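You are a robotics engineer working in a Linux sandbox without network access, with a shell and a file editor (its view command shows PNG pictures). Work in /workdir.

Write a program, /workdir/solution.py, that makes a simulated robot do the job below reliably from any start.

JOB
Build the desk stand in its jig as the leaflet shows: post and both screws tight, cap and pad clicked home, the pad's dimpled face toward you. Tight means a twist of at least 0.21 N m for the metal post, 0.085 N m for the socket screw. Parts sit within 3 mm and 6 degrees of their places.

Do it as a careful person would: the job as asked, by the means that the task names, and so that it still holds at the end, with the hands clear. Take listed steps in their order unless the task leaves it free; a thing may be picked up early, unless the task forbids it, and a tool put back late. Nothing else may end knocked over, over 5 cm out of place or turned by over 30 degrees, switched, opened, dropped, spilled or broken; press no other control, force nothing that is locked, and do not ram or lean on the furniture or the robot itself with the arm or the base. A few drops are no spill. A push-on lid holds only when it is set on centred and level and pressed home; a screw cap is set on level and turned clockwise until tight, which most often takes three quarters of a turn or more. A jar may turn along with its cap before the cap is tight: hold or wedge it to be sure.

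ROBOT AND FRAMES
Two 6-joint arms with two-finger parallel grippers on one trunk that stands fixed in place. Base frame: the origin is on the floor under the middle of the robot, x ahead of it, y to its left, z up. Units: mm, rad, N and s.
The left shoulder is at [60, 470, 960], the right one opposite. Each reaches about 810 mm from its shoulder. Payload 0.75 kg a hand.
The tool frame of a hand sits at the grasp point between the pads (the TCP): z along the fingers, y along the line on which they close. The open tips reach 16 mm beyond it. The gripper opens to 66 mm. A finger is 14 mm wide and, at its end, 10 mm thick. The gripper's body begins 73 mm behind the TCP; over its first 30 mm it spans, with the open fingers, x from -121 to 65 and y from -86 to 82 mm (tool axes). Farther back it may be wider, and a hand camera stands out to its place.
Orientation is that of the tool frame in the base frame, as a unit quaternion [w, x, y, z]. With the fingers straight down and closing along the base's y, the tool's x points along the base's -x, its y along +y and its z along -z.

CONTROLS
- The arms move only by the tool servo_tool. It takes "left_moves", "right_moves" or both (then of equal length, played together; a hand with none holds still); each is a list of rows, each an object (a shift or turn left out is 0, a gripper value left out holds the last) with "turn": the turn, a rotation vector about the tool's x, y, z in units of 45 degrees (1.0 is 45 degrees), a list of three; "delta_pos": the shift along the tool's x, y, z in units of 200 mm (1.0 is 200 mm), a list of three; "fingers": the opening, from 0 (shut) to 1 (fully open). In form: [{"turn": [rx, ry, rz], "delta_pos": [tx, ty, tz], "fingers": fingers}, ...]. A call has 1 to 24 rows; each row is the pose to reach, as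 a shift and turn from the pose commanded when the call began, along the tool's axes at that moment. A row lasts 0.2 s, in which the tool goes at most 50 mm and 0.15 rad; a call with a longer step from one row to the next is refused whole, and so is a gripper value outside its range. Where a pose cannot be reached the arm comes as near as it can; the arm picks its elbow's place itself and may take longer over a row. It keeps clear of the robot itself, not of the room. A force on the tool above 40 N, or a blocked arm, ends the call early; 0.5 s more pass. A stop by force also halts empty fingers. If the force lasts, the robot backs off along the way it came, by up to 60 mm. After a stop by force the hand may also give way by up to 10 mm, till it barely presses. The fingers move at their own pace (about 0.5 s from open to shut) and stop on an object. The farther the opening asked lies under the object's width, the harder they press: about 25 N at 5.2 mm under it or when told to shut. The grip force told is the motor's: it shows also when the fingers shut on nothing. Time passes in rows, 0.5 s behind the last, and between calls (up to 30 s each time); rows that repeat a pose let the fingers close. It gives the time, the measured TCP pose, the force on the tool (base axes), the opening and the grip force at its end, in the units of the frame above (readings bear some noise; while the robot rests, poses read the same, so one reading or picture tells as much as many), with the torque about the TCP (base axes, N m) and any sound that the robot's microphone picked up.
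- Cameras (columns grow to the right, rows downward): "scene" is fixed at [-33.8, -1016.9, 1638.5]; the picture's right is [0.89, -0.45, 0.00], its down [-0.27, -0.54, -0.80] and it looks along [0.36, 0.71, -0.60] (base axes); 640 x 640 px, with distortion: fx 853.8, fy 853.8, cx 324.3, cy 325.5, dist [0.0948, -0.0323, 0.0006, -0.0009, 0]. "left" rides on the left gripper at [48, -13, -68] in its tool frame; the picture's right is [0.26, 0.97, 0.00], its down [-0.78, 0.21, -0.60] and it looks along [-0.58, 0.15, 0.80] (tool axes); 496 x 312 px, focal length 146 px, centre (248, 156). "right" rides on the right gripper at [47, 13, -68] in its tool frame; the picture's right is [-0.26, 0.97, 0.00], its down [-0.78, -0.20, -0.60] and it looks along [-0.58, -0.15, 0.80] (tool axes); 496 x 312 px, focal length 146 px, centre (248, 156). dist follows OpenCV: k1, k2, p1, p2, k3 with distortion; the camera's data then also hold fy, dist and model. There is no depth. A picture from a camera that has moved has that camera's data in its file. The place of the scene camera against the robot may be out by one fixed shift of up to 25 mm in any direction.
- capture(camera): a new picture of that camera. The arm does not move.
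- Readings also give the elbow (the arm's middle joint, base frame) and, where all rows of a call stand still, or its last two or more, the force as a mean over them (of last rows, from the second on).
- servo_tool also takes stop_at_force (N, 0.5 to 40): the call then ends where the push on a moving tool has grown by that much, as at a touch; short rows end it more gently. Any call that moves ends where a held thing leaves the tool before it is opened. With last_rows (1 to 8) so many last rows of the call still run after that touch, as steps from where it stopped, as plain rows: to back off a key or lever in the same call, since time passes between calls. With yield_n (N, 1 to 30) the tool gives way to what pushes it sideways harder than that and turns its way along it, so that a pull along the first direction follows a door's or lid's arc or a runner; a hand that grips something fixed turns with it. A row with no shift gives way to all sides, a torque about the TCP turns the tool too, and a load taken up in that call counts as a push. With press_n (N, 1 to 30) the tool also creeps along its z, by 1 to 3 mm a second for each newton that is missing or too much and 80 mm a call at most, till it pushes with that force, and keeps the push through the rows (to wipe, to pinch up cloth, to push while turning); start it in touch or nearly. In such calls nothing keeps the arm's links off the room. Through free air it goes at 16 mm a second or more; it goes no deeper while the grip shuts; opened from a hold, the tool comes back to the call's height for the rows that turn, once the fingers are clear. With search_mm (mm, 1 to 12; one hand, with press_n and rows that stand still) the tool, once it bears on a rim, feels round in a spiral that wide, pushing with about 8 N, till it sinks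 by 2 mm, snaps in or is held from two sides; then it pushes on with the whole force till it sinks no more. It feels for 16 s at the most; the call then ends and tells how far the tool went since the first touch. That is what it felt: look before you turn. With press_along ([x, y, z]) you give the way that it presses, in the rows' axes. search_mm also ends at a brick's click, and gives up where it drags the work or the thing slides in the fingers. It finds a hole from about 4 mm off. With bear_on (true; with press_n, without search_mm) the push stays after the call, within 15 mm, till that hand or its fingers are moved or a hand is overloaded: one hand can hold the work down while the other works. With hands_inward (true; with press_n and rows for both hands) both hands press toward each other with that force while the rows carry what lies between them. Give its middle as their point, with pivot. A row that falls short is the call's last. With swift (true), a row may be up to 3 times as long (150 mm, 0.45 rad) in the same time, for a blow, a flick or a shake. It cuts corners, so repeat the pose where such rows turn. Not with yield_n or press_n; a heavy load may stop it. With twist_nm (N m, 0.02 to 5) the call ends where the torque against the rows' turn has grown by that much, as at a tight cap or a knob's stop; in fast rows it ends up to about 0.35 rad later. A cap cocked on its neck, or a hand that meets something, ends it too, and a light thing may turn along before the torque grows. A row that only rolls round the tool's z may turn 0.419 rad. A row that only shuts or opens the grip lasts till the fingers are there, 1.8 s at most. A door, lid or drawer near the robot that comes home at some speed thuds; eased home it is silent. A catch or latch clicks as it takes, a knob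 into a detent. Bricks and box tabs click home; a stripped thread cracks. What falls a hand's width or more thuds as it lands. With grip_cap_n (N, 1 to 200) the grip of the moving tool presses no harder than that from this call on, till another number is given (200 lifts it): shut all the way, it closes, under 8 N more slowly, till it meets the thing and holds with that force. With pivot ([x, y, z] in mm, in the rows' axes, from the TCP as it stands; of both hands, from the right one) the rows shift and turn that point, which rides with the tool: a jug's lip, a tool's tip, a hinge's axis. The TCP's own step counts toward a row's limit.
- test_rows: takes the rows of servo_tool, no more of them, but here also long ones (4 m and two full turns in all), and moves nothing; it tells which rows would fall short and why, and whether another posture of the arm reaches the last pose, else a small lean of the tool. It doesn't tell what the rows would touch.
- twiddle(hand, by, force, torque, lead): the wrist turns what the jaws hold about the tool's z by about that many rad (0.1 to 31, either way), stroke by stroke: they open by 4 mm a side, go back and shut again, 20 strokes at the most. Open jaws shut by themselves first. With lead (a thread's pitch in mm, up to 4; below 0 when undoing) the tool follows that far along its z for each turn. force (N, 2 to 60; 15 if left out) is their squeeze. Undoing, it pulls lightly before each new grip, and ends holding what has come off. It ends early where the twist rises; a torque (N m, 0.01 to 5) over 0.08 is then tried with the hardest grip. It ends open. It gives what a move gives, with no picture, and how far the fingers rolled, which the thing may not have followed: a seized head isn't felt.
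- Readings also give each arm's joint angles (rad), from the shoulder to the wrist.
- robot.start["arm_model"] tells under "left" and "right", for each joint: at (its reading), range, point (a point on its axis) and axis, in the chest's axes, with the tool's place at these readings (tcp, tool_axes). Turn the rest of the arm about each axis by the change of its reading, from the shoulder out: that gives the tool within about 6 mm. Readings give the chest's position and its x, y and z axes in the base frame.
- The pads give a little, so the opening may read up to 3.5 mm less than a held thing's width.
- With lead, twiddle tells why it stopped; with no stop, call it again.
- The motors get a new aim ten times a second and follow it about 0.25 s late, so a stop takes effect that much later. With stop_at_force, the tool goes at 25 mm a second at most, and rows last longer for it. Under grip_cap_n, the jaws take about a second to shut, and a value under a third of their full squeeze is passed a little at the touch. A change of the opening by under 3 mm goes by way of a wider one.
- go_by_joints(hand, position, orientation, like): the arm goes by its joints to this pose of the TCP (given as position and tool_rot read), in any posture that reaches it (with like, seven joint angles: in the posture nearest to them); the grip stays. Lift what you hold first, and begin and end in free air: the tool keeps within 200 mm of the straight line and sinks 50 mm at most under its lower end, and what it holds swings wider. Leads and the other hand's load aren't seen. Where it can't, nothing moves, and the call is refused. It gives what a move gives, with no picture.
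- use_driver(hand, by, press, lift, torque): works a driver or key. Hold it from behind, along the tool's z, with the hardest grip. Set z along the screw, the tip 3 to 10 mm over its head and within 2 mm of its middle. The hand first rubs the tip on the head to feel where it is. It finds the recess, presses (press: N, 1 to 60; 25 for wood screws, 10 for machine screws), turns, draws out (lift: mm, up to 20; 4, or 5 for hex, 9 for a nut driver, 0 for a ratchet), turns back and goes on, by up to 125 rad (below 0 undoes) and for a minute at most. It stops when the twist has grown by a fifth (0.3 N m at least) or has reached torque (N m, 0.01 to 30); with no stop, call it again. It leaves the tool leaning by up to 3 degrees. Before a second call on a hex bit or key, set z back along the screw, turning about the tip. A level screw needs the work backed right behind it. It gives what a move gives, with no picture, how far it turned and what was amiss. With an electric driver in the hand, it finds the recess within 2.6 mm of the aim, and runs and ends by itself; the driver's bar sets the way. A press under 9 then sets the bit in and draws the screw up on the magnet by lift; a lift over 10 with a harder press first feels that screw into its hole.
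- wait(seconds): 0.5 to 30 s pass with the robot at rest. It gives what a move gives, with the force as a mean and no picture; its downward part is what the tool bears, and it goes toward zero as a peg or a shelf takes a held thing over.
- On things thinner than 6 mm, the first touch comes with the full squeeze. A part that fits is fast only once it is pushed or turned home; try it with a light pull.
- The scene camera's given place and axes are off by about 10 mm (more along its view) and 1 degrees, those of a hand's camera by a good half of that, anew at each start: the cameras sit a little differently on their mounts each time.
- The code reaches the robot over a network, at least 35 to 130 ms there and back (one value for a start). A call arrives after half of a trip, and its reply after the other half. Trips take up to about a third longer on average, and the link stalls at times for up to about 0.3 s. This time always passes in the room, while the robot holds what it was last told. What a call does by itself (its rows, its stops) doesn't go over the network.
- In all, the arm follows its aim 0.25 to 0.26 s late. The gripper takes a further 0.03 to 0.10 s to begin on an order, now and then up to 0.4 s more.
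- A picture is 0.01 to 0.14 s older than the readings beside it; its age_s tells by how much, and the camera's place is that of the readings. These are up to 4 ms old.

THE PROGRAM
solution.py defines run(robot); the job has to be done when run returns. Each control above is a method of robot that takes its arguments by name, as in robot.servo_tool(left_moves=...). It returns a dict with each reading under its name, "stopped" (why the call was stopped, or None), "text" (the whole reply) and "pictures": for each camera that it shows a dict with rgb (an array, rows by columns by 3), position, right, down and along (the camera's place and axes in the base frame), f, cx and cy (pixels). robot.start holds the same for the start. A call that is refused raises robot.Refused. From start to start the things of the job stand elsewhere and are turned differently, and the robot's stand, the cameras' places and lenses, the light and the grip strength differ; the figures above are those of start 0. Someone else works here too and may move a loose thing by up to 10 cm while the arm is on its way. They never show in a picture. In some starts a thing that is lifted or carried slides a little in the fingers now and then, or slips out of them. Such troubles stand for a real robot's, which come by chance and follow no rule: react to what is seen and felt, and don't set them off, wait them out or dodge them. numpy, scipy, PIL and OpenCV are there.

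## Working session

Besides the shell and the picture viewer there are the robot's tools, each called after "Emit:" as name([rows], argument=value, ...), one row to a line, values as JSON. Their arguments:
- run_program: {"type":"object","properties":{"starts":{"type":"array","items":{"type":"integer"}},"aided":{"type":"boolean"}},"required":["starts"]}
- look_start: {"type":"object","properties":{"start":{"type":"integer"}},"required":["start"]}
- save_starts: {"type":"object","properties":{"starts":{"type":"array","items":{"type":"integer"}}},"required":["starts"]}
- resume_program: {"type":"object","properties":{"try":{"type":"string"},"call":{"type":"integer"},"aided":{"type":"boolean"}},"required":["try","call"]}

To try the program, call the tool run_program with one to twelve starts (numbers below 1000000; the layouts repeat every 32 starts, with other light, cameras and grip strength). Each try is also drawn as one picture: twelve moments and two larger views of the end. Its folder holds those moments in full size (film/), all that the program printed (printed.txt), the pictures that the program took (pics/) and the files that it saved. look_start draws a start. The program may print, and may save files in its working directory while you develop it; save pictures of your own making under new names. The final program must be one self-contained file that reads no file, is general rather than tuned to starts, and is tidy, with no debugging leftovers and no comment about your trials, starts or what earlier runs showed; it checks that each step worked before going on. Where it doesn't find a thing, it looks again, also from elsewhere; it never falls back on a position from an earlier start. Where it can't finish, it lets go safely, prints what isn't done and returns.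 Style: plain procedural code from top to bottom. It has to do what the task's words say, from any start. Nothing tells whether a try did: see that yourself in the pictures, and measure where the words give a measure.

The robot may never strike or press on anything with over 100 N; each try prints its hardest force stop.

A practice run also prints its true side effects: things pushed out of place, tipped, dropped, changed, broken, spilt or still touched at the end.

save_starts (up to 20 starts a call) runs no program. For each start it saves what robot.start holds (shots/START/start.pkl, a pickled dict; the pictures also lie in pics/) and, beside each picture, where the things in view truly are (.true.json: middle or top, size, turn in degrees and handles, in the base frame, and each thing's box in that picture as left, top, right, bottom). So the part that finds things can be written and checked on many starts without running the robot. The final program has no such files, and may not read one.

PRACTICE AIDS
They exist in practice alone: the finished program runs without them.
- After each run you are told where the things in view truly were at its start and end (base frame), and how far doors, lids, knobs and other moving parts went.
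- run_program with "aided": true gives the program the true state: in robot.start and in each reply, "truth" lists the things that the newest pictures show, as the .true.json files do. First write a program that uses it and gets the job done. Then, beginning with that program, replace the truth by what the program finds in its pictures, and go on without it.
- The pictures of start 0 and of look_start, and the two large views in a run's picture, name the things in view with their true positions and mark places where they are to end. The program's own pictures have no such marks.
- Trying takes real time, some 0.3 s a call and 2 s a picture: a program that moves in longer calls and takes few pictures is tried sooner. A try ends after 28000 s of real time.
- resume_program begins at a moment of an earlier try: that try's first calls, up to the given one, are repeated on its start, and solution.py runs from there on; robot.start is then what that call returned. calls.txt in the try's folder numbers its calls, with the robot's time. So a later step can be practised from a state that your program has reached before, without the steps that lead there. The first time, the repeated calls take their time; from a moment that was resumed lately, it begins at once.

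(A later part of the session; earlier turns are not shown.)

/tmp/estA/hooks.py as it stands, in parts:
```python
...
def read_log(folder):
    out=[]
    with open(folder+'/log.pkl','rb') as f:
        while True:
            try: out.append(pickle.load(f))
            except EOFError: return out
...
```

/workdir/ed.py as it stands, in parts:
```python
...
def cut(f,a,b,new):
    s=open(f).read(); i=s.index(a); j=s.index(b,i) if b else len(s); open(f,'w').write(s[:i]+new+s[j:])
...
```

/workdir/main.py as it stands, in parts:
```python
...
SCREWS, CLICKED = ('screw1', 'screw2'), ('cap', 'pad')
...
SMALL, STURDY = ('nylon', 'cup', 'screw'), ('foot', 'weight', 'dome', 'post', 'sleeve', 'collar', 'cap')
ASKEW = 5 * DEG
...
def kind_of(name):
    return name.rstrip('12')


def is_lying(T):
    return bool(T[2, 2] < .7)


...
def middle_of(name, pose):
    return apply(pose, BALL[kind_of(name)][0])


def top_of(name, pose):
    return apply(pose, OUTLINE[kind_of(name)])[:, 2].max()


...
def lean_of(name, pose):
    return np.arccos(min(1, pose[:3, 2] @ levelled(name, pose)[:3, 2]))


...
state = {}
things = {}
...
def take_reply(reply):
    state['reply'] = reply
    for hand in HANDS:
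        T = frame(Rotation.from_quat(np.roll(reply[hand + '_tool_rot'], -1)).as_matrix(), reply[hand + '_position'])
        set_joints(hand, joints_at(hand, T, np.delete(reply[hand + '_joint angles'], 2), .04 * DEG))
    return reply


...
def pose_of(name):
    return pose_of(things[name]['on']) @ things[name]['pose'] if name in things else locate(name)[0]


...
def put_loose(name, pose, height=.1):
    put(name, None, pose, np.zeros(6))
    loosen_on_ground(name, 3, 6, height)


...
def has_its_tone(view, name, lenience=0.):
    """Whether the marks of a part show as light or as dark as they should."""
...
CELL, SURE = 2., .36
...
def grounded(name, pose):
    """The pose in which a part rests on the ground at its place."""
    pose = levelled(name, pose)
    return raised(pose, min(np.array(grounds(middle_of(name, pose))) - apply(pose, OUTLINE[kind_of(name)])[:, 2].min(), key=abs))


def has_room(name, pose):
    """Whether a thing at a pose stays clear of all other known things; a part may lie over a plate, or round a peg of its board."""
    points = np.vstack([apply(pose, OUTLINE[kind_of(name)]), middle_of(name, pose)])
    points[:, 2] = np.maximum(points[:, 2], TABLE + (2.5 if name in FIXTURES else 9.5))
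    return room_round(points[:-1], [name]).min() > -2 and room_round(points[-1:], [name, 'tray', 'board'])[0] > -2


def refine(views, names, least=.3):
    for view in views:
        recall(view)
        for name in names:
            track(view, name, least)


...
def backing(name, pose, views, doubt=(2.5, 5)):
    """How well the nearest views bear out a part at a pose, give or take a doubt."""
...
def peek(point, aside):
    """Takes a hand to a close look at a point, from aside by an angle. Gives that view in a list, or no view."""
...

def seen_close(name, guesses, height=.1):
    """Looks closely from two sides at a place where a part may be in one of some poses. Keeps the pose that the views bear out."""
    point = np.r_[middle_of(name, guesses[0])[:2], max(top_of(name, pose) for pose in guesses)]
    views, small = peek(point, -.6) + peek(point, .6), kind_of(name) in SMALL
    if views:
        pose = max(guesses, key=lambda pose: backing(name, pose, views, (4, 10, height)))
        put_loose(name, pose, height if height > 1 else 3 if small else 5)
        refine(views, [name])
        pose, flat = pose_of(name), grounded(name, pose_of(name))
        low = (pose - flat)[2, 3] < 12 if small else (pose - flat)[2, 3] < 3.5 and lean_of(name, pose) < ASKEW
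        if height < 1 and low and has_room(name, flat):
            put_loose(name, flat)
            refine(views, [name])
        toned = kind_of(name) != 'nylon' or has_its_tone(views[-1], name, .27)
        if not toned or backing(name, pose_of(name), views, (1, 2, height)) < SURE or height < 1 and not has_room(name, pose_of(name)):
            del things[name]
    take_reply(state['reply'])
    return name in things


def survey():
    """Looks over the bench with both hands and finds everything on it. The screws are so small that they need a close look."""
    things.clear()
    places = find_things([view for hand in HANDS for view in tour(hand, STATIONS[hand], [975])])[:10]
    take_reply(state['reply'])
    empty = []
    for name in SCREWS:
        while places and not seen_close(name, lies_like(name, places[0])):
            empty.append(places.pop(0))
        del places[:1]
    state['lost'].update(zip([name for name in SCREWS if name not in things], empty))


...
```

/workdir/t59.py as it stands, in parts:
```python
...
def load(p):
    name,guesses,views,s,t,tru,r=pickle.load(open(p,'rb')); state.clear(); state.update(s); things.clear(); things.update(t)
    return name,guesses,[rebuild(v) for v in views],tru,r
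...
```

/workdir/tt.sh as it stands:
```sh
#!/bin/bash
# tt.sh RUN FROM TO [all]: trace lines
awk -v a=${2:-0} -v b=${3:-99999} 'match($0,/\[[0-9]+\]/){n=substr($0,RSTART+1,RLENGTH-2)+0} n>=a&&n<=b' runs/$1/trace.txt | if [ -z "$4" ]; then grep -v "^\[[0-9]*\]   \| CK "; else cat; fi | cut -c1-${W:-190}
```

```bash
cd /workdir; ./tt.sh 057_start150 640 900 | cut -c1-190 | head -40; echo; ./tt.sh 057_start152 800 1000 | cut -c1-190 | head -30
```

```text
[653] (0.8 -0.2 23.5) lined (1.7 0.7 22.4) play (0.2 0.1 -0.3 -0.4 -0.0 0.7)
s6:3.0 [656] go_by_joints  pop F [-2.8, 4.2, 3.9] gap 22.9 (1.1 0.1 19.4)
s3:1.7 [657] insert nylon1 3.7891314255329007 (1.0 -0.3 17.7) gap 22.9 est[425 -90 905] err(5.8 2.5 1.2) tilt 1
[660] shows_seated nylon1 False 0.48 lie(-0.1 -0.3 -1.6 -0.3 0.4 -15.6) est[423 -90 886] err(0.2 -12.7 -1.3) tilt 178
s6:3.7 s4:3.8 s4:3.8 s2:3.6 [676] tamp nylon1   est[423 -90 886] err(0.3 -12.8 -1.3) tilt 178
[677] shows_seated nylon1 False 0.47 lie(-0.2 -0.2 -1.5 -0.3 0.3 -15.3) est[423 -90 886] err(0.3 -12.8 -1.5) tilt 178
s6:0.7 [692]  wiggle 4.0: 4.0 
s5:3.9 s4:2.7 s3:0.1 [699] servo_tool  snap F [-5.8, 4.3, 2.1] gap 15.6 
[699]  wiggle 7.0: -0.5 
[701] tamp nylon1   est[424 -90 885] err(-7.4 11.0 127.4) tilt 0
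[702] shows_seated nylon1 False 0.00 lie(-0.0 0.0 -0.0 -0.0 -0.0 -18.9) est[420 -90 887] err(-10.9 10.6 128.9) tilt 0
s6:5.1 s5:3.5 s4:6.5 s4:4.0 [725] tamp nylon1   est[420 -91 887] err(-11.2 10.2 128.8) tilt 0
[726] shows_seated nylon1 False 0.38 lie(0.1 -0.3 -1.9 0.0 -0.0 -14.7) est[420 -91 885] err(-11.0 10.1 126.8) tilt 0
[729] shows_seated nylon1 False 0.42 lie(0.2 -0.0 -1.0 -0.0 0.3 -15.3) est[420 -91 885] err(-11.3 10.0 127.4) tilt 0
[729] let_go nylon1 False  est[420 -91 885] err(-11.3 10.0 127.4) tilt 0
[729] !! Trouble: the nylon1 is not on its seat
[730] shows_seated nylon1 False 0.00 lie(-0.0 0.0 -0.0 -0.0 -0.0 -15.3) est[420 -91 886] err(-11.3 10.2 128.5) tilt 0
[732] shows_seated nylon1 False 0.42 lie(0.3 -0.0 -1.1 -0.2 0.4 -15.2) est[420 -91 885] err(-11.2 10.2 127.1) tilt 0
[736] seen_close nylon1 False [420. -91. 905.] 36 37 39 42  
[757] seen_close nylon1 False [456. -67. 758.] 23  
[763] seen_close nylon1 False [484.  15. 750.] 48 19  
[767] seen_close nylon1 False [454. -13. 758.] 0  
[819] seen_close nylon1 False [ 368. -558.  750.] 21 21  
[823] seen_close nylon1 False [ 442. -558.  750.] 13 10  
[827] seen_close nylon1 False [ 462. -558.  750.] 12 9  
[831] seen_close nylon1 False [ 564. -556.  750.] 13 11  
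[836] seen_close nylon1 False [446.  -8. 758.] 17  
[841] seen_close nylon1 False [398. -10. 758.] 20  
[841] !! Trouble: the nylon1 is not to be seen
[844] shows_seated nylon1 False 0.00 lie(-0.0 0.0 -0.0 -0.0 -0.0 -15.5) est[420 -91 887] err(-11.2 10.2 128.9) tilt 0
[847] shows_seated nylon1 False 0.41 lie(0.2 -0.1 -0.8 -0.2 0.3 -15.4) est[420 -91 886] err(-11.2 10.0 127.7) tilt 0
[851] seen_close nylon1 False [420. -91. 906.] 28 33 34 35  
[872] seen_close nylon1 False [456. -69. 758.] 14  
[877] seen_close nylon1 False [ 520. -157.  750.] 18 2  
[881] !! ENOUGH time

[801] shows_seated arm True 0.52 lie(-0.2 0.1 1.7 0.0 0.1 0.2) est[411 -90 891] err(-3.8 5.6 0.9) tilt 1 yaw -90/-90
[801] let_go arm True  est[411 -90 891] err(-3.8 5.6 0.9) tilt 1 yaw -90/-90
[805] approach cap True 0.52 est[411 -39 898] err(-3.8 6.2 0.4) tilt 1
[814] grasp cap right gap 38.0 F 21.3
s4:0.2 s4:-0.1 s4:0.1 [821] go_by_joints  snap F [-8.4, -10.8, 9.8] gap 38.0 
s4:0.7 [822] press_home cap True  est[411 -39 898] err(-4.7 5.3 1.4) tilt 0
[824] PLAN cup1 right cost 5.9 tilt 30 w 22  
[828] approach cup1 True 0.52 est[565 -47 766] err(-3.0 5.9 -0.1) tilt 0
[846] grasp cup1 right gap 21.0 F 20.5
[847] order servo_tool RuntimeError('the cup1 slipped out') None
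[847] !! Trouble: the cup1 slipped out
[856] seen_close cup1 False [565. -47. 766.] 23 22  
[872] seen_close cup1 False [ 562. -174.  756.] 25 22  
[876] seen_close cup1 False [ 564. -132.  756.] 17 20  
[887] seen_close cup1 False [442. -72. 758.] 44 23  
[945] seen_close cup1 False [440. -74. 758.] 24 16  
[950] seen_close cup1 False [ 562. -174.  756.] 21 23  
[955] seen_close cup1 False [ 352. -556.  750.] 20 20  
[959] seen_close cup1 False [ 564. -132.  756.] 16 20  
[964] seen_close cup1 False [ 444. -556.  750.] 11 10  
[970] seen_close cup1 False [380. -68. 758.] 30 27  
[976] seen_close cup1 False [ 424. -556.  750.] 11 11  
[980] seen_close cup1 False [ 288. -578.  750.] 9 7  
[980] !! Trouble: the cup1 is not to be seen
[987] seen_close cup1 False [566. -48. 791.] 18 17  
```

```bash
cd /workdir; ls runs/057_start130 | grep -v "^o_\|^ck" | head; grep -i "screw" runs/057_start130/printed.txt | head; grep -n "screw" runs/057_start130/trace.txt | grep -v "look\|lined" | cut -c1-170 | head -30; ls runs/057_start130/film | tail -3
```

```text
calls.txt
film
film.png
log.pkl
pics
printed.txt
solution.py
trace.txt
[1034] Trouble: the screw1 is not on its seat
[1060] Trouble: the fingers missed the screw1
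[1635] Trouble: the fingers missed the screw2
[1789] Trouble: the screw2 is not to be seen
26:[56] seen_close screw1 True [ 448. -106.  750.] 68 68 17 22 34 25 13 18 27 38 34 20 25 23 69  est[ 448 -105  750] err(102.9 -126.4 -8.0) tilt 0
29:[61] seen_close screw2 True [342.  24. 758.] 49 49 26 30 22 9 21 17 24 18 15 23 33 32 49  est[342  25 758] err(-3.5 3.9 -0.0) tilt 0
33:[65] seen_close screw2 True [342.  25. 758.] 52 52 25 26 13 13 22 25 25 20 16 25 29 32 52  est[341  26 758] err(-3.7 4.5 0.0) tilt 0
34:[65] find_again screw2   est[341  26 758] err(-3.7 4.5 0.0) tilt 0
35:[65] PLAN screw2 left cost 6.4 tilt 0 w 9.6  relay [320. 165.]
38:[69] approach screw2 True 0.53 est[341  26 758] err(-3.6 5.1 0.0) tilt 0
41:[78] grasp screw2 left gap 8.7 F 33.0
43:[80] pick screw2   gap 8.7 est[342  26 784] err(-4.1 4.2 0.2) tilt 0
47:[93] set_down screw2   est[319 165 750] err(-5.5 4.5 -0.0) tilt 0
468:[931] seen_close screw1 True [ 448. -105.  750.] 64 65 11 13 42 41 17 32 26 20 28 33 24 24 65  est[ 448 -105  750] err(124.1 -264.9 -0.0) tilt 0
469:[931] find_again screw1   est[ 448 -105  750] err(124.1 -264.9 -0.0) tilt 0
470:[931] PLAN screw1 right cost 4.0 tilt 12 w 9.6  
473:[936] approach screw1 True 0.66 est[ 448 -105  750] err(124.0 -265.3 -0.0) tilt 0
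476:[945] grasp screw1 right gap 8.8 F 33.1
478:[947] pick screw1   gap 8.8 est[ 449 -105  777] err(125.0 -265.2 26.5) tilt 0
481:[952] bring screw1  (-0.2 2.3 17.6) gap 8.8 est[364  12 922] err(39.5 -147.8 171.6) tilt 0
482:[952] CK screw1_hover 1182 1114
503:s6:3.2 s4:2.9 s3:3.1 [1024] enter screw1 True (0.8 -0.1 0.4) gap 8.5 est[365   9 906] err(41.0 -150.9 155.6) tilt 0
506:[1027] insert screw1  (2.1 2.0 -0.0) gap 8.8 est[366  11 905] err(42.3 -148.9 155.1) tilt 0
508:[1030] shows_seated screw1 False 0.25 lie(-1.2 0.1 -0.2 -0.5 -1.8 14.8) est[365  11 905] err(40.8 -149.4 155.1) tilt 0
511:[1034] shows_seated screw1 False 0.21 lie(0.0 -0.0 0.0 -0.0 -0.0 15.1) est[365  10 905] err(40.6 -150.0 154.5) tilt 0
512:[1034] let_go screw1 False  est[365  10 905] err(40.6 -150.0 154.5) tilt 0
513:[1034] !! Trouble: the screw1 is not on its seat
515:[1035] shows_seated screw1 False 0.00 lie(0.0 0.0 -0.0 -0.0 -0.0 15.1) est[365  10 904] err(40.6 -150.1 154.5) tilt 0
518:[1037] shows_seated screw1 False 0.22 lie(-0.0 0.0 -0.0 -0.0 -0.0 15.1) est[365  10 904] err(40.9 -149.7 153.9) tilt 0
521:[1041] seen_close screw1 True [365.  10. 910.] 35 37  est[366  18 907] err(42.0 -142.4 156.6) tilt 0
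522:[1041] find_again screw1   est[366  18 907] err(42.0 -142.4 156.6) tilt 0
523:[1041] PLAN screw1 left cost 2.0 tilt 6 w 9.6  
527:[1046] approach screw1 True 0.37 est[367  20 907] err(43.2 -140.0 156.9) tilt 0
530:[1060] !! Trouble: the fingers missed the screw1
09_1755s.png
10_2162s.png
11_2633s.png
```

```bash
cd /workdir; ./tt.sh 057_start130 952 1130 | cut -c1-180 | head -50; python - <<'P'
import pickle
L=pickle.load(open('/workdir/runs/057_start130/log.pkl','rb'))
print(type(L),len(L)); print(type(L[0]), (L[0].keys() if hasattr(L[0],'keys') else [type(x) for x in L[0]]))
P
cat t60.py
```

```text
[952] bring screw1  (-0.2 2.3 17.6) gap 8.8 est[364  12 922] err(39.5 -147.8 171.6) tilt 0
[980] (-0.2 2.3 17.6) lined (4.3 -0.9 6.9) play (-0.3 -0.0 0.0 0.3 0.1 0.4)
s6:2.0 [984] wait  pop F [-1.5, -4.2, 5.7] gap 8.5 (5.5 -0.9 3.9)
s2:1.0 [984] touch (5.5 -0.9 3.9) (5.6 -0.6 5.2)
[1018] (5.6 -0.6 5.2) lined (-0.1 0.9 9.6) play (0.1 0.8 0.4 -0.4 -0.3 1.1)
s6:3.2 s4:2.9 s3:3.1 [1024] enter screw1 True (0.8 -0.1 0.4) gap 8.5 est[365   9 906] err(41.0 -150.9 155.6) tilt 0
s6:0.7 [1027] (1.4 0.2 -0.3) wiggle 3.5: -0.2 (2.1 2.0 -0.0)
[1027] feed (2.1 2.0 -0.0)
[1027] insert screw1  (2.1 2.0 -0.0) gap 8.8 est[366  11 905] err(42.3 -148.9 155.1) tilt 0
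[1030] shows_seated screw1 False 0.25 lie(-1.2 0.1 -0.2 -0.5 -1.8 14.8) est[365  11 905] err(40.8 -149.4 155.1) tilt 0
[1034] shows_seated screw1 False 0.21 lie(0.0 -0.0 0.0 -0.0 -0.0 15.1) est[365  10 905] err(40.6 -150.0 154.5) tilt 0
[1034] let_go screw1 False  est[365  10 905] err(40.6 -150.0 154.5) tilt 0
[1034] !! Trouble: the screw1 is not on its seat
[1035] shows_seated screw1 False 0.00 lie(0.0 0.0 -0.0 -0.0 -0.0 15.1) est[365  10 904] err(40.6 -150.1 154.5) tilt 0
[1037] shows_seated screw1 False 0.22 lie(-0.0 0.0 -0.0 -0.0 -0.0 15.1) est[365  10 904] err(40.9 -149.7 153.9) tilt 0
[1041] seen_close screw1 True [365.  10. 910.] 35 37  est[366  18 907] err(42.0 -142.4 156.6) tilt 0
[1041] find_again screw1   est[366  18 907] err(42.0 -142.4 156.6) tilt 0
[1041] PLAN screw1 left cost 2.0 tilt 6 w 9.6  
[1046] approach screw1 True 0.37 est[367  20 907] err(43.2 -140.0 156.9) tilt 0
[1060] !! Trouble: the fingers missed the screw1
[1061] shows_seated screw1 False 0.00 lie(0.0 -0.0 0.0 -0.0 0.0 0.0) est[365  10 902] err(41.3 -149.7 152.2) tilt 0
[1063] shows_seated screw1 False 0.20 lie(-0.0 0.0 -0.0 -0.0 0.0 0.3) est[363  10 903] err(38.7 -150.3 152.7) tilt 0
[1067] seen_close screw1 False [363.  10. 908.] 22 26  
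[1084] seen_close screw1 True [316. 159. 750.] 80 80 16 9 15 20 24 29 12 1 11 26 39 11 74  est[317 160 750] err(-6.7 0.2 -0.0) tilt 0
[1084] find_again screw1   est[317 160 750] err(-6.7 0.2 -0.0) tilt 0
[1084] PLAN screw1 left cost 2.3 tilt 6 w 9.6  
[1088] approach screw1 True 0.61 est[321 161 750] err(-2.8 1.5 0.0) tilt 0
[1100] grasp screw1 left gap 9.0 F 33.3
[1102] pick screw1   gap 9.0 est[322 161 776] err(-3.5 2.1 0.1) tilt 0
[1106] bring screw1  (-0.6 -1.0 15.2) gap 9.0 est[361   8 920] err(-2.1 3.9 0.6) tilt 1
[1123] (-0.6 -1.0 15.2) lined (2.6 3.7 10.7) play (-0.1 -1.0 1.0 0.3 -0.1 -0.2)
s6:6.3 s6:-0.0 [1127] touch (3.3 3.8 4.4) (3.3 3.7 5.2)
<class 'tuple'> 4
import hooks,sys,numpy as np
L=hooks.read_log('/workdir/runs/'+sys.argv[1]); a,b=int(sys.argv[2]),int(sys.argv[3]); last=None
for n,name,k,r in L:
    if r.get('truth'):
        s=[(t['centre'],t['tilt']) for t in r['truth'] if t['name'].startswith('socket')]
        if s!=last and s: print(n,name,k.get('camera'),s); last=s
    if a<=n<=b and 'left_position' in r: print('   ',n,name,r['left_position'],r['right_position'],r.get('heard'),r['stopped'])Traceback (most recent call last):
  File "<stdin>", line 3, in <module>
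TypeError: 'int' object is not iterable
```

View /workdir/runs/057_start152/film/11_2633s.png

```text
The path /workdir/runs/057_start152/film/11_2633s.png does not exist. Please provide a valid path.
```

```bash
cd /workdir; ls runs/057_start152/film; python - <<'P'
import hooks
L=hooks.read_log('/workdir/runs/057_start152')
last=None
for n,name,k,r in L:
    if r.get('truth') and n>820:
        s=[(t['name'],t['centre'],t.get('tilt')) for t in r['truth'] if 'cup' in t['name'] or 'wash' in t['name']]
        if s!=last and s: print(n,s); last=s
    if 843<=n<=850 and 'left_position' in r: print('   ',n,name,r['right_position'],r['right_finger_gap'],r.get('heard'),r['stopped'])
P
./tt.sh 057_start152 828 848 all | cut -c1-170
```

```text
00_0s.png
01_39s.png
02_127s.png
03_198s.png
04_274s.png
05_377s.png
06_578s.png
07_810s.png
08_1004s.png
09_1173s.png
10_1449s.png
11_1619s.png
821 [('nylon washer', [416.0, -94.0, 890.0], 0), ('brass cup washer', [568.0, -53.0, 769.0], 0), ('nylon washer', [569.0, -10.0, 767.0], 0), ('brass cup washer', [567.0, -96.0, 769.0], 0)]
823 [('nylon washer', [416.0, -94.0, 890.0], 1), ('brass cup washer', [568.0, -53.0, 769.0], 0), ('nylon washer', [569.0, -10.0, 767.0], 0), ('brass cup washer', [567.0, -96.0, 769.0], 0)]
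    843 go_by_joints [561.8, -43.8, 794.4] 40.3 None None
    844 go_by_joints [561.1, -45.9, 782.2] 40.3 None None
    845 wait [560.6, -46.2, 780.4] 40.3 None None
846 [('nylon washer', [416.0, -94.0, 890.0], 1), ('brass cup washer', [568.0, -53.0, 769.0], 1), ('nylon washer', [569.0, -10.0, 767.0], 0), ('brass cup washer', [567.0, -96.0, 769.0], 0)]
    846 servo_tool [562.1, -47.6, 780.2] 21.0 None None
847 [('nylon washer', [416.0, -94.0, 890.0], 1), ('brass cup washer', [570.0, -60.0, 766.0], 52), ('nylon washer', [568.0, -10.0, 767.0], 0), ('brass cup washer', [567.0, -96.0, 769.0], 0)]
    847 servo_tool [563.2, -48.4, 805.3] 0.0 None stopped in row 7 (right hand): the held thing left the tool; the commanded pose is now the measured one
    848 servo_tool [563.4, -48.6, 805.3] 6.0 None None
    849 go_by_joints [563.0, -49.2, 805.2] 6.0 None None
    850 wait [563.1, -49.1, 805.3] 6.0 None None
[828]   look r cup1:0.52
[828] approach cup1 True 0.52 est[565 -47 766] err(-3.0 5.9 -0.1) tilt 0
[830]   look r cup1:0.52
[845]   settle 5 (-1.0 0.1 -0.7) trim (-0.3 1.0 2.8) stretch 557
[846] grasp cup1 right gap 21.0 F 20.5
[847] order servo_tool RuntimeError('the cup1 slipped out') None
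[847] !! Trouble: the cup1 slipped out
```

```bash
cd /workdir; ls runs/057_start152/o_* | tail -30 | xargs -n1 basename | tr '\n' ' '; ls runs/057_start152/pics | tail -5; cat mp.py | head -40
```

```text
o_0587_set_down_collar.jpg o_0602_pick_collar.jpg o_0607_bring_collar.jpg o_0631_seated_collar.jpg o_0647_pick_cap.jpg o_0652_bring_cap.jpg o_0676_seated_cap.jpg o_0701_pick_nylon1.jpg o_0705_bring_nylon1.jpg o_0737_seated_nylon1.jpg o_0738_seated_nylon1.jpg o_0754_pick_arm.jpg o_0758_bring_arm.jpg o_0801_seated_arm.jpg o_0856_close_cup1.jpg o_0872_close_cup1.jpg o_0876_close_cup1.jpg o_0887_close_cup1.jpg o_0945_close_cup1.jpg o_0950_close_cup1.jpg o_0955_close_cup1.jpg o_0959_close_cup1.jpg o_0964_close_cup1.jpg o_0970_close_cup1.jpg o_0976_close_cup1.jpg o_0980_close_cup1.jpg o_0987_close_cup1.jpg o_1004_close_cup1.jpg o_1009_close_cup1.jpg o_1014_close_cup1.jpg 989_right.png
991_right.json
991_right.png
995_left.json
995_left.png
"""dev only: mp.py RUN:N RUN:N ... pictures from several runs"""
import sys,os; os.environ['OPENBLAS_NUM_THREADS']='1'
import hooks,cv2,numpy as np,functools
crop=eval(os.environ.get('C','(170,20,330,150)')); S=int(os.environ.get('S',3)); out=[]
@functools.lru_cache(1)
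def caps(run): return [(n,r) for n,name,k,r in hooks.read_log('runs/'+run) if name=='capture']
for a in sys.argv[1:]:
    if ':' in a: run,a=a.split(':'); run=run if '_' in run else os.environ.get('R','039')+'_start'+run
    m,r=min(caps(run),key=lambda c:abs(c[0]-int(a))); p=list(hooks.with_rgb(0,0,r)['pictures'].values())[0]['rgb']
    p=(255*(p/255)**float(os.environ.get('G',.7))).astype(np.uint8)[crop[1]:crop[3],crop[0]:crop[2]]
    p=cv2.resize(p,None,fx=S,fy=S,interpolation=cv2.INTER_CUBIC); cv2.putText(p,run[9:]+':'+str(m),(5,20),0,.7,(255,0,0),2); out.append(p)
    if 'T' in os.environ: print(run,m,[(t['name'][:9],[round(c) for c in t['centre']],t['tilt'],int(t['yaw'])) for t in r.get('truth') or [] if any(k in t['name'] for k in os.environ['T'].split(','))])
c=min(int(os.environ.get('N',3)),len(out)); out+=[0*out[0]]*(-len(out)%c)
cv2.imwrite('v/a.png',np.vstack([np.hstack(out[i:i+c]) for i in range(0,len(out),c)])[...,::-1])
```

```bash
cd /workdir; C='(130,0,370,170)' S=2 N=3 python mp.py 057_start152:854 856 986 057_start150:755 757 872
```

```text
(no output)
```

View /workdir/v/a.png

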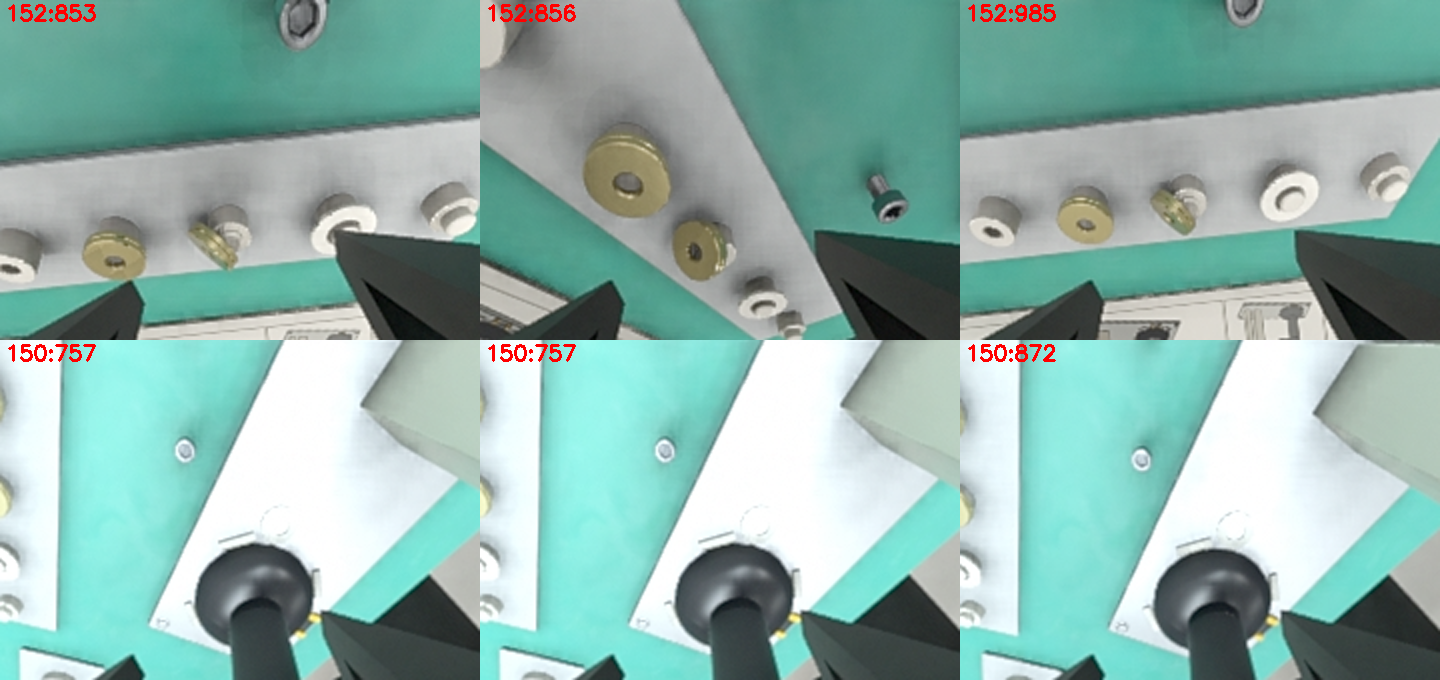

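```bash
cd /workdir; cat rep.py; cat ed.py; grep -n "seen_close\|Trouble" runs/057_start136/trace.txt | cut -c1-190 | head -16; ls runs/057_start136/ck_*
```

```text
"""dev: from rep import *; R=start(RUN,ck) ; replay helpers"""
import sys,os; os.environ['OPENBLAS_NUM_THREADS']='1'; os.environ['NOSHOT']='1'; sys.path.insert(0,'/workdir')
import importlib
if os.environ.get('CODE'): sys.modules['main']=importlib.import_module(os.environ['CODE'])
import main as M, hooks, pickle, numpy as np
from main import *
os.makedirs('/tmp/w',exist_ok=True); os.chdir('/tmp/w')
import tracer as tr, dbg
class Halt(BaseException): pass
def begin_at(RUN,ck):
    path=f'/workdir/runs/{RUN}/ck_{ck}.pkl'
    R=hooks.Replay('/workdir/runs/'+RUN,pickle.load(open(path,'rb'))[2]); tr.restore(R,path); tr.CAP['troubles']=99; return R
def until(RUN,ck,n):
    R=begin_at(RUN,ck); R.log=[l for l in R.log if l[0]<=n]
    try: M.build([x for x in SEATS if x not in state['built']])
    except hooks.Diverged as e: print('stopped at',R.n)
    return R
def rooms(hand,T,gap,but):
    pts=arm_points(hand,T,gap); out=[]
    for name in list(things):
        if name not in but:
            r=room_round(pts,[x for x in things if x!=name])-ARM_MARGINS; i=r.argmin()
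            if r[i]<10: out.append((name,round(float(r[i]),1),apply(invert(T),pts[i]).round().astype(int).tolist()))
    return out
def sub(f,a,b,n=1):
    s=open(f).read(); assert a in s,(f,a); open(f,'w').write(s.replace(a,b,n))
def cut(f,a,b,new):
    s=open(f).read(); i=s.index(a); j=s.index(b,i) if b else len(s); open(f,'w').write(s[:i]+new+s[j:])
g,k,v,m,f,h,j=['src/p%d_%s.py'%(i+1,n) for i,n in enumerate('geometry filter sight motion finding handling job'.split())]
26:[56] seen_close screw1 True [446. -58. 750.] 66 65 24 23 30 29 26 27 27 35 34 29 27 25 65  est[445 -57 750] err(118.1 -52.3 -8.0) tilt 0
29:[60] seen_close screw2 True [320.  -4. 758.] 29 29 26 23 9 29 7 12 26 14 24 22 6 13 37 LYING est[313 -15 761] err(-85.5 -37.2 6.9) tilt 78
33:[64] seen_close screw2 True [313. -15. 761.] 40 34 28 25 31 40 36 16 32 18 25 25 11 26 40 LYING est[310 -18 761] err(-89.5 -39.8 6.9) tilt 78
42:[77] seen_close screw2 True [305. -17. 761.] 42 38 26 25 30 42 38 18 34 25 25 28 11 24 43 LYING est[305 -18 761] err(-94.1 -39.7 6.9) tilt 78
50:[96] !! Trouble: the fingers missed the screw2
53:[104] seen_close screw2 True [305. -16. 761.] 40 38 37 26 33 40 35 14 35 15 27 26 13 21 41 LYING est[305 -18 761] err(-94.2 -40.1 6.9) tilt 78
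62:[117] seen_close screw2 True [306. -17. 761.] 41 36 26 26 33 42 34 21 35 8 25 24 11 21 39 LYING est[305 -18 761] err(-94.0 -40.4 6.9) tilt 78
70:[136] !! Trouble: the fingers missed the screw2
73:[144] seen_close screw2 True [307. -16. 761.] 38 38 27 25 33 38 35 18 34 25 25 27 11 21 38 LYING est[305 -18 761] err(-93.6 -40.1 6.9) tilt 78
82:[157] seen_close screw2 True [306. -17. 761.] 38 37 29 26 30 38 33 21 34 26 24 25 15 25 39 LYING est[305 -19 761] err(-93.8 -41.0 6.9) tilt 78
92:[184] !! Trouble: the screw2 slipped out
95:[196] seen_close screw2 True [307. -16. 761.] 37 37 26 27 31 40 34 18 34 26 24 27 24 25 39 LYING est[306 -18 761] err(-93.5 -40.1 6.9) tilt 78
103:[215] !! Trouble: the fingers missed the screw2
106:[221] seen_close screw2 True [306. -16. 761.] 36 34 25 25 31 37 35 17 36 24 24 27 21 20 38 LYING est[305 -18 761] err(-93.9 -39.9 6.9) tilt 78
115:[234] seen_close screw2 True [306. -17. 761.] 37 29 36 27 33 38 33 19 36 28 24 25 12 25 39 LYING est[305 -19 761] err(-93.7 -40.5 6.9) tilt 78
123:[253] !! Trouble: the fingers missed the screw2
runs/057_start136/ck_survey.pkl
runs/057_start136/ck_withdraw.pkl
```

```bash
cd /workdir; cat src/p3_sight.py
```

```text
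# ---------------------------------------------------------------- seeing

ANY_WAY = np.arange(0, 360, 7.5) * DEG
RING = np.c_[np.cos(ANY_WAY), np.sin(ANY_WAY), 0 * ANY_WAY]
TAB, FLANKS = (np.array([(x, y, 3.5) for x in (-aside, aside) for y in (-49, -53)]) for aside in (3, 9.5))
# Points on the parts that could be mistaken for what lies under them: whether they are light, and what share of them must show so.
MARKS = {'nylon': (8.8 * RING + 2 * UP, True, .87), 'dome': (23 * RING + 24 * UP, False, .7), 'foot': (TAB, False, .7)}


def project(view, points):
    """Pixels of points given in the camera's frame."""
    return view['f'] * points[..., :2] / np.maximum(points[..., 2:], 1) + view['centre']


def sample(image, pixels, way=cv2.INTER_LINEAR):
    pixels = pixels.astype(np.float32)
    return cv2.remap(image, pixels[..., 0], pixels[..., 1], way, borderMode=cv2.BORDER_REPLICATE)


def finger_points(points, side, gap):
    return (points + [0, gap / 2, 0]) * [1, side, 1]


def view_from(hand, picture):
    """A picture made ready for matching: its gradients, its thin edges and the pixels free of the fingers."""
    view = {'hand': hand, 'rgb': picture['rgb'], 'gap': gap_of(hand), 'f': picture['f'],
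            'centre': np.array([picture['cx'], picture['cy']]) - .5,
            'joints': joints_at(hand, camera_reading(picture) @ invert(state['mount'][hand]), state['joints'][hand], .07 * DEG)}
    smooth = cv2.GaussianBlur(255 * (picture['rgb'].astype(np.float32) / 255) ** .8, (0, 0), .7)
    gx, gy = cv2.Sobel(smooth, -1, 1, 0) / 8, cv2.Sobel(smooth, -1, 0, 1) / 8
    view['gradient'] = [(100 * g).astype(np.int16) for g in (gx, gy)]
    double = np.dstack([(gx * gx - gy * gy).mean(2), 2 * (gx * gy).mean(2)])
    strength, angle = np.hypot(double[..., 0], double[..., 1]) ** .5, np.arctan2(double[..., 1], double[..., 0]) / 2
    grid, step = np.dstack(np.mgrid[:angle.shape[0], :angle.shape[1]][::-1]), np.dstack([np.cos(angle), np.sin(angle)])
    ridge = (strength > 2) & (strength >= sample(strength, grid + step)) & (strength >= sample(strength, grid - step))
    covered = np.zeros(angle.shape, np.uint8)
    for side in (-1, 1):
        for half in (FINGER_BLADE, FINGER_ROOT):
            hull = project(view, apply(invert(camera_seat(hand)), finger_points(half, side, view['gap'])))
            cv2.fillConvexPoly(covered, cv2.convexHull(hull.round().astype(np.int32)), 1)
    view['free'] = cv2.dilate(covered, np.ones((5, 5))) == 0
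    view['edges'] = (double * (view['free'] * ridge / (strength * (strength + 8) + 1e-6))[..., None]).astype(np.float32)
    return view


def snapshot(hand):
    view = view_from(hand, state['robot'].capture(camera=hand)['pictures'][hand])
    set_joints(hand, view['joints'])
    return view


def finger_outline(view, seat):
    """Pixels along the clear edges of the open fingers, their outward normals, and which are the long ones."""
    pixels, normals, long = [], [], []
    for side in (-1, 1):
        near = side == SIDE[view['hand']]
        for k, edge in enumerate(FINGER_EDGES):
            if near and k == 3:
                continue
            a, b, inner = apply(invert(seat), finger_points(edge, side, view['gap']))
            share = (.25 if near else .6) if k == 4 else 1
            line = project(view, a + np.outer(np.linspace(0, share, 16 if k else 4), b - a))
            normal = (line[-1] - line[0])[::-1] * [-1, 1] / np.linalg.norm(line[-1] - line[0])
            pixels.append(line)
            normals += [normal * np.sign(normal @ (line[0] - project(view, inner)))] * len(line)
            long += [k < 3] * len(line)
    return np.vstack(pixels), np.array(normals), np.array(long)


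def seat_camera(view):
    """Finds how the camera sits on its hand from the outline of the fingers."""
    hand = view['hand']
    grey = cv2.GaussianBlur(view['rgb'].astype(np.float32).mean(2), (0, 0), .6)
    flat = cv2.GaussianBlur(np.clip(grey, 30, 90), (0, 0), 2)
    place = frame(p=MOUNT[hand][:3, 3])

    def outline(d):
        return finger_outline(view, place @ from_twist(d) @ invert(place) @ MOUNT[hand])

    def contrast(d):
        pixels, normals, long = outline(d)
        return (sample(flat, (pixels + 4 * normals)[None, long]) - sample(flat, (pixels - 4 * normals)[None, long])).mean()

    d = np.zeros(6)
    for step, n in ((4, 3), (2, 1), (1, 1)):
        d = max((d + np.r_[shift * step, 0, 0, 0] for shift in np.mgrid[-n:n + 1, -n:n + 1, -n:n + 1].reshape(3, -1).T), key=contrast)
    prior = np.diag(ARM_SPREAD[-6:] ** -2.)
    for reach in (7, 5, 4, 3, 3, 2, 2):
        pixels, normals, _ = outline(d)
        steps = np.arange(-reach - 1, reach + 1.01, .25)
        profile = sample(grey, pixels[:, None] + steps[:, None] * normals[:, None])
        rise, steps = profile[:, 4:] - profile[:, :-4], steps[2:-2]
        merit = rise * (sample(grey, pixels[:, None] + (steps[:, None] - 3) * normals[:, None]) < 80)
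        best = merit.argmax(1)
        peak = np.maximum(rise - rise[np.arange(len(best)), best, None] / 2, 0) * (abs(steps - steps[best, None]) < 2.1)
        offset = (peak * steps).sum(1) / (peak.sum(1) + 1e-9)
        inside = ((pixels > 5) & (pixels < np.array(grey.shape[::-1]) - 6)).all(1)
        weight = inside * (merit.max(1) > 12) / (1 + (3 * offset / reach) ** 2) ** 2
        H = np.array([((outline(d + 1e-4 * e)[0] - pixels) * normals).sum(1) / 1e-4 for e in np.eye(6)]).T
        information = H.T @ (H * weight[:, None])
        d = d + np.linalg.solve(information + prior, H.T @ (weight * offset) - prior @ d)
    state['errors'][hand][-6:] = d
    state['cov'][np.ix_(SLOT[hand][-6:], SLOT[hand][-6:])] = (
        np.linalg.inv(information + prior) + np.diag(spread(.3, .4, .1, .1) ** 2))


def visible_edges(view, camera, name, pose, margin=2.):
    """The edge points of a thing that the view shows: points, their directions and their weights."""
    solids, (middle, radius) = SHAPES[kind_of(name)], BALL[kind_of(name)]
    seen = invert(camera) @ pose
    eye = invert(seen)[:3, 3]
    distance = np.linalg.norm(eye - middle)
    step = max(1.2, distance / 75, radius / 40)
    points, ways = edge_points(solids, eye, step)
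    ahead = apply(seen, points)
    pixels = project(view, ahead)
    keep = (ahead[:, 2] > 20) & ((pixels > 4) & (pixels < np.array(view['free'].shape[::-1]) - 5)).all(1)
    keep[keep] = view['free'][tuple(pixels[keep].round().astype(int).T[::-1])]
    keep[keep] = ~hidden(solids, points[keep], eye, -.15)
    for other in things:
        if other != name and keep.any():
            into = invert(pose_of(other)) @ pose
            other_middle, other_radius = BALL[kind_of(other)]
            way = apply(invert(into), other_middle) - eye
            along = np.clip(way @ (middle - eye) / distance ** 2, 0, 1)
            if np.linalg.norm(way - along * (middle - eye)) < other_radius + radius:
                grow = margin if {things[other]['on'], things.get(name, {}).get('on')} & set(HANDS) else -.15
                keep[keep] = ~hidden(SHAPES[kind_of(other)], apply(into, points[keep]), apply(into, eye), grow)
    points, ways = points[keep], ways[keep]
    length = np.linalg.norm(project(view, apply(seen, points + step * ways)) - pixels[keep], axis=1)
    return points, ways, np.minimum(length / 1.8, 1)


def edge_layout(view, seen, points, ways):
    """Pixels and normals of edge points, and how the pixels move with a twist of the thing."""
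    ahead = apply(seen, points)
    pixels = project(view, ahead)
    lens = np.zeros((len(points), 2, 3))
    lens[:, 0, 0] = lens[:, 1, 1] = 1
    lens[:, :, 2] = -ahead[:, :2] / ahead[:, 2:]
    lens = (lens * view['f'] / ahead[:, 2, None, None]) @ seen[:3, :3]
    along = np.einsum('nij,nj->ni', lens, ways)
    normals = along[:, ::-1] * [-1, 1] / (np.linalg.norm(along, axis=1, keepdims=True) + 1e-9)
    return pixels, normals, np.concatenate([lens, np.cross(points[:, None], lens)], axis=2)


def doubled(normals):
    return np.stack([normals[..., 0] ** 2 - normals[..., 1] ** 2, 2 * normals[..., 0] * normals[..., 1]], axis=-1)


def widened(edges, blur):
    edges = cv2.GaussianBlur(edges, (0, 0), blur) * (2.5 * blur)
    return edges / np.maximum(1, np.hypot(edges[..., :1], edges[..., 1:]))


def edge_offsets(view, pixels, normals, width):
    """How far along its normal the nearest fitting edge lies from each pixel, and how clear it is."""
    steps = np.arange(-np.ceil(5 * width + 2), np.ceil(5 * width + 2) + 1) / 2
    gx, gy = (sample(g, pixels[:, None] + steps[:, None] * normals[:, None], cv2.INTER_CUBIC) / 100 for g in view['gradient'])
    nx, ny = normals[:, 0, None, None], normals[:, 1, None, None]
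    along, across = np.sqrt(((gx * nx + gy * ny) ** 2).mean(2)), np.sqrt(((gy * nx - gx * ny) ** 2).mean(2))
    middle = along[:, 1:-1]
    peak = (middle > along[:, :-2]) & (middle >= along[:, 2:]) & (across[:, 1:-1] < .6 * middle) & (middle > 2)
    merit = peak * middle / (middle + 20) * np.exp(-.5 * (steps[1:-1] / (width + .4)) ** 2)
    best, rows = merit.argmax(1), np.arange(len(pixels))
    a, b, c = (along[rows, best + k] for k in range(3))
    return steps[best + 1] + .25 * (a - c) / np.minimum(a - 2 * b + c, -1e-6), peak[rows, best] * b / (b + 8)


def search(view, seen, edges, cov):
    """The twist, within the doubt, that lays the edge points best on the picture's edges."""
    random = state['random']
    points, ways, weights = (e[::len(edges[0]) // 130 + 1] for e in edges)
    pixels, normals, motion = edge_layout(view, seen, points, ways)
    values, vectors = np.linalg.eigh(cov)
    root = vectors * np.sqrt(np.maximum(values, 0))
    effect = np.einsum('ni,nij->nj', normals, motion) @ root * np.sqrt(weights / weights.sum())[:, None]
    _, sizes, basis = np.linalg.svd(effect, full_matrices=False)
    root, sizes = (root @ basis.T)[:, sizes > .5], sizes[sizes > .5]
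    if not len(sizes):
        return np.zeros(6)
    count = int(np.clip(30 * np.prod(np.maximum(sizes, 1)), 200, 3000))
    trials = random.normal(0, 1.3, (count, len(sizes)))
    blur = np.clip(sizes[0] / 4, 1.2, 4)
    for _ in range(4):
        moved = pixels + (motion.reshape(-1, 6) @ root @ trials.T).T.reshape(len(trials), -1, 2)
        fit = (sample(widened(view['edges'], blur), moved) * doubled(normals)).sum(2) @ weights / weights.sum()
        best = trials[np.argsort(.004 * (trials ** 2).sum(1) - fit)[:24]]
        trials = np.vstack([best] + [best + random.normal(0, 1, best.shape) * np.minimum(.7 * blur / sizes, .6) for _ in range(14)])
        blur = max(.9, .65 * blur)
    return root @ best[0]


def contrast_of(view, seen, name):
    """How much a thing's silhouette differs from all colours that are common in the ring round it."""
    mask = np.zeros(view['free'].shape, np.uint8)
    for solid in SHAPES[kind_of(name)]:
        cv2.fillConvexPoly(mask, cv2.convexHull(project(view, apply(seen, outline_of([solid]))).round().astype(np.int32)), 1)
    near, far = (cv2.dilate(mask, np.ones((size, size))) > 0 for size in (5, 11))
    inside, ring = (view['rgb'][where & view['free']].astype(np.int16) for where in (mask > 0, far & ~near))
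    if min(len(inside), len(ring)) < 8:
        return 0.
    gaps = [np.percentile(abs(colours[:, None] - ring[::len(ring) // 150 + 1]).max(2), 25, axis=1) for colours in (inside, ring)]
    inner, outer = (np.clip(5 * gap / (np.median(ring, axis=0).max() + 40), 0, 1).mean() for gap in gaps)
    return inner - outer


def match(view, camera, name, pose, cov):
    """Fits a thing's edges to a view. Gives the twist to the fit, its information, its support and its size."""
    edges = visible_edges(view, camera, name, pose)
    if edges[2].sum() < 8:
        return None
    twist = search(view, invert(camera) @ pose, edges, cov)
    points, ways, weights = visible_edges(view, camera, name, pose @ from_twist(twist))
    if weights.sum() < 8:
        return None
    for width in (1.1, .9, .7, .6, .6):
        pixels, normals, motion = edge_layout(view, invert(camera) @ pose @ from_twist(twist), points, ways)
        offsets, clear = edge_offsets(view, pixels, normals, width)
        H = np.einsum('ni,nij->nj', normals, motion)
        weight = weights * clear / (1 + (offsets / (1.3 * width)) ** 2) ** 2
        information, pull = H.T @ (H * weight[:, None]), H.T @ (weight * (offsets + H @ twist))
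        twist = cov @ np.linalg.solve(np.eye(6) + 4 * information @ cov, 4 * pull)
    support = (weights * clear * np.exp(-.5 * (offsets / .8) ** 2)).sum() / weights.sum()
    if name in SCREWS and pose[2, 3] < TABLE + 20:
        support += .5 * contrast_of(view, invert(camera) @ pose @ from_twist(twist), name) - .15
    measured = twist + np.linalg.solve(information + np.diag(spread(100, 100, 200, 200) ** -2.), pull - information @ twist)
    return {'twist': measured, 'fit': twist, 'information': information, 'support': support, 'size': weights.sum()}


def track(view, name, least=.25):
    """Refines a thing's pose, and the arm's errors, by a view. Gives the match, None where it isn't in view."""
    (camera, camera_J), (pose, J) = locate_camera(view['hand']), locate(name)
    middle, radius = BALL[kind_of(name)]
    way = apply(invert(pose), camera[:3, 3]) - middle
    distance = np.linalg.norm(way)
    if distance > 25 * radius or distance > 450 + radius or apply(invert(camera) @ pose, middle)[2] < -radius:
        return None
    J = adjoint(invert(pose)) @ (J - camera_J)

    def slack(depth):
        """What the edge models themselves are good for: little doubt across the line of sight, more along it."""
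        cov = np.diag(spread(.15 + distance / 600, .15 + distance / 600, 30 / radius, 20 / radius) ** 2)
        cov[:3, :3] += np.outer(way, way) * (depth * (.006 + .3 / (radius + 8))) ** 2
        return adjoint(frame(p=middle)) @ cov @ adjoint(frame(p=middle)).T

    depth = 3 if things[name]['on'] in HANDS else 1
    found = match(view, camera, name, pose, J @ state['cov'] @ J.T + slack(depth))
    if found and found['support'] > least:
        # A held part always shows from the same side, so more views tell nothing new about its distance.
        doubt = slack(15 if things[name].get('gauged') else depth)
        correct(J, np.linalg.solve(np.eye(6) + found['information'] @ doubt, found['information']), found['twist'])
        if name == 'foot' and name not in state['built'] and distance < 330:
            find_tab(view)
    return found


def support_of(view, name, least=.25):
    found = track(view, name, least) if name in things else None
    return found['support'] if found else 0.


def greys_at(view, name, points):
    """How light a view is at points of a thing; not a number where the fingers, the thing or its base hide them."""
    camera, points = locate_camera(view['hand'])[0], apply(pose_of(name), points)
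    pixels = project(view, apply(invert(camera), points))[None]
    shown = sample(np.pad(view['free'][1:-1, 1:-1], 1).astype(np.float32), pixels)[0] > .9
    for other, grow in ((name, 0), (things[name]['on'], .8)):
        if other in things:
            into = invert(pose_of(other))
            shown &= ~hidden(SHAPES[kind_of(other)], apply(into, points + .5 * UP), apply(into, camera[:3, 3]), grow)
    return np.where(shown, sample(view['rgb'], pixels)[0].mean(1), np.nan)


def find_tab(view):
    """Turns the foot to where a view shows its tab, dark between lighter flanks."""
    turns = np.arange(-180, 180, 1.) * DEG
    marks = np.vstack([apply(at(yaw=turn), np.vstack([TAB, FLANKS])) for turn in turns])
    greys = greys_at(view, 'foot', marks).reshape(len(turns), -1)
    tab, flank = greys[:, :len(TAB)].max(1), np.fmin.reduce(greys[:, len(TAB):], 1)
    contrast = np.convolve(np.nan_to_num((flank - tab) / (flank + tab + 20)), np.ones(5) / 5, 'same')
    if contrast.max() > .2 and abs(turns[contrast.argmax()]) > 2.5 * DEG:
        things['foot']['pose'] = things['foot']['pose'] @ at(yaw=turns[contrast.argmax()])
        loosen('foot', spread(0, 0, 0, 1.5))


def has_its_tone(view, name, lenience=0.):
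    """Whether the marks of a part show as light or as dark as they should."""
    if kind_of(name) not in MARKS:
        return True
    marks, light, share = MARKS[kind_of(name)]
    greys = greys_at(view, name, marks) / np.percentile(view['rgb'].mean(2)[view['free']], 90)
    return (greys > .53 if light else greys < .45).sum() > (share - lenience) * np.isfinite(greys).sum()


def track_swing(view, name):
    """Tracks a part that swings about the post. Where it shows poorly, a wide swing is tried."""
    found = track(view, name)
    if found and found['support'] < .3 and found['size'] > 50:
        cov, least = state['cov'].copy(), found['support'] + .15
        may_have_shifted(4)
        if support_of(view, name, least) < least:
            state['cov'] = cov


def track_all(view, name):
    """Tracks the fixtures, what is built and one more thing. Gives how well that one shows.

    The arm goes first, since the parts that it hides are easily mistaken.
    """
    for other in (*FIXTURES, *sorted(state['built'], key=lambda other: other != 'arm')):
        if other == ('arm' if 'arm' in state['built'] else 'collar'):
            track_swing(view, other)
        elif other != name:
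            support_of(view, other)
    return support_of(view, name)


def look(hand, name):
    return track_all(snapshot(hand), name)
```

```bash
cd /workdir; grep -n "def put_loose" -A8 src/p2_filter.py; grep -n "def begin" -A16 src/p2_filter.py; cat > e56.py <<'E'
from ed import *
cut(f,'def seen_close(','def survey(','''def bears_out(name, guess, views, height):
    """Fits a part to close views, from a guess on. Keeps it only if they show it surely; a lying screw is mimicked by many an edge."""
    small = kind_of(name) in SMALL
    put_loose(name, guess, height if height > 1 else 3 if small else 5)
    refine(views, [name])
    pose, flat = pose_of(name), grounded(name, pose_of(name))
    low = (pose - flat)[2, 3] < 12 if small else (pose - flat)[2, 3] < 3.5 and lean_of(name, pose) < ASKEW
    if height < 1 and low and has_room(name, flat):
        put_loose(name, flat)
        refine(views, [name])
    toned = kind_of(name) != 'nylon' or has_its_tone(views[-1], name, .27)
    least = SURE + (name in SCREWS and height < 1) * (.1 if is_lying(pose) else .025)
    if not toned or backing(name, pose_of(name), views, (1, 2, height)) < least or height < 1 and not has_room(name, pose_of(name)):
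        del things[name]
    return name in things


def seen_close(name, guesses, height=.1):
    """Looks closely from two sides at a place where a part may be in one of some poses. Keeps the pose that the views bear out."""
    point = np.r_[middle_of(name, guesses[0])[:2], max(top_of(name, pose) for pose in guesses)]
    views = peek(point, -.6) + peek(point, .6)
    ranked = sorted(guesses, key=lambda pose: -backing(name, pose, views, (4, 10, height))) if views else []
    others = [pose for pose in ranked if is_lying(pose) != is_lying(ranked[0])]
    seen = any(bears_out(name, pose, views, height) for pose in ranked[:1] + others[:1])
    take_reply(state['reply'])
    return seen


''')
E
python e56.py; python build.py; grep -n "def is_lying" -A3 main.py; grep -n "class Replay" -A28 hooks.py; grep -n "seen_close" tracer.py | head
```

```text
153:def put_loose(name, pose, height=.1):
154-    put(name, None, pose, np.zeros(6))
155-    loosen_on_ground(name, 3, 6, height)
156-
157-
158-def hand_over(name, on):
159-    """From now on the thing rides on another one, or on a hand, or on the room."""
160-    (T, J), (base, base_J) = locate(name), locate(on)
161-    A = np.eye(SIZE)
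21:def begin(robot):
22-    things.clear()
23-    state.clear()
24-    state.update(robot=robot, random=np.random.default_rng(0), built=[], done=[], command=dict.fromkeys(HANDS), mount={},
25-                 sounds='', lost={}, dropped=None, failed=[], drags=0, trim={hand: np.zeros(3) for hand in HANDS},
26-                 errors={hand: np.zeros(ARM_SIZE) for hand in HANDS}, joints={hand: np.zeros(6) for hand in HANDS},
27-                 cov=np.diag(np.r_[ARM_SPREAD, ARM_SPREAD, np.zeros(6 * len(NAMES))] ** 2))
28-    take_reply(robot.start)
29-    for hand in HANDS:
30-        tool = camera_reading(robot.start['pictures'][hand]) @ invert(MOUNT[hand])
31-        state['mount'][hand] = frame(p=-apply(invert(tool), np.array(robot.start[hand + '_position']))) @ MOUNT[hand]
32-
33-
34-def camera_reading(picture):
35-    axes = np.array([picture['right'], picture['down'], picture['along']]).T
36-    return frame(Rotation.from_matrix(axes).as_matrix(), picture['position'])
37-
205:def is_lying(T):
206-    return bool(T[2, 2] < .7)
207-
208-
35:class Replay:
36-    Refused=Refused
37-    def __init__(s,folder,after=None):
38-        s.folder=folder; s.log=read_log(folder); s.start=s.log[0][3]; s.i=0; s.n=s.log[0][0]; s.truth=s.start.get('truth')
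39-        if after is not None: s.i=[l[0] for l in s.log].index(after); s.n=after
40-    def __getattr__(s,name):
41-        def call(**k):
42-            s.i+=1
43-            if s.i>=len(s.log) or s.log[s.i][1]!=name: raise Diverged(s.n)
44-            s.n,_,_,r=s.log[s.i]
45-            if 'refused' in r: raise Refused(r['refused'])
46-            if r.get('truth'): s.truth=r['truth']
47-            return with_rgb(s.folder,s.n,r)
48-        return call
101:@wrap_fn('seen_close')
103:    last['bk']=[]; r=g(name,guesses,*a); note('seen_close',name,r,guesses[0][:3,3].round(),' '.join('%.0f'%(100*x) for x in last.pop('bk')),'LYING'*(r and is_lying(pose_of(name))),true(name)); shot('close_'+name); return r
```

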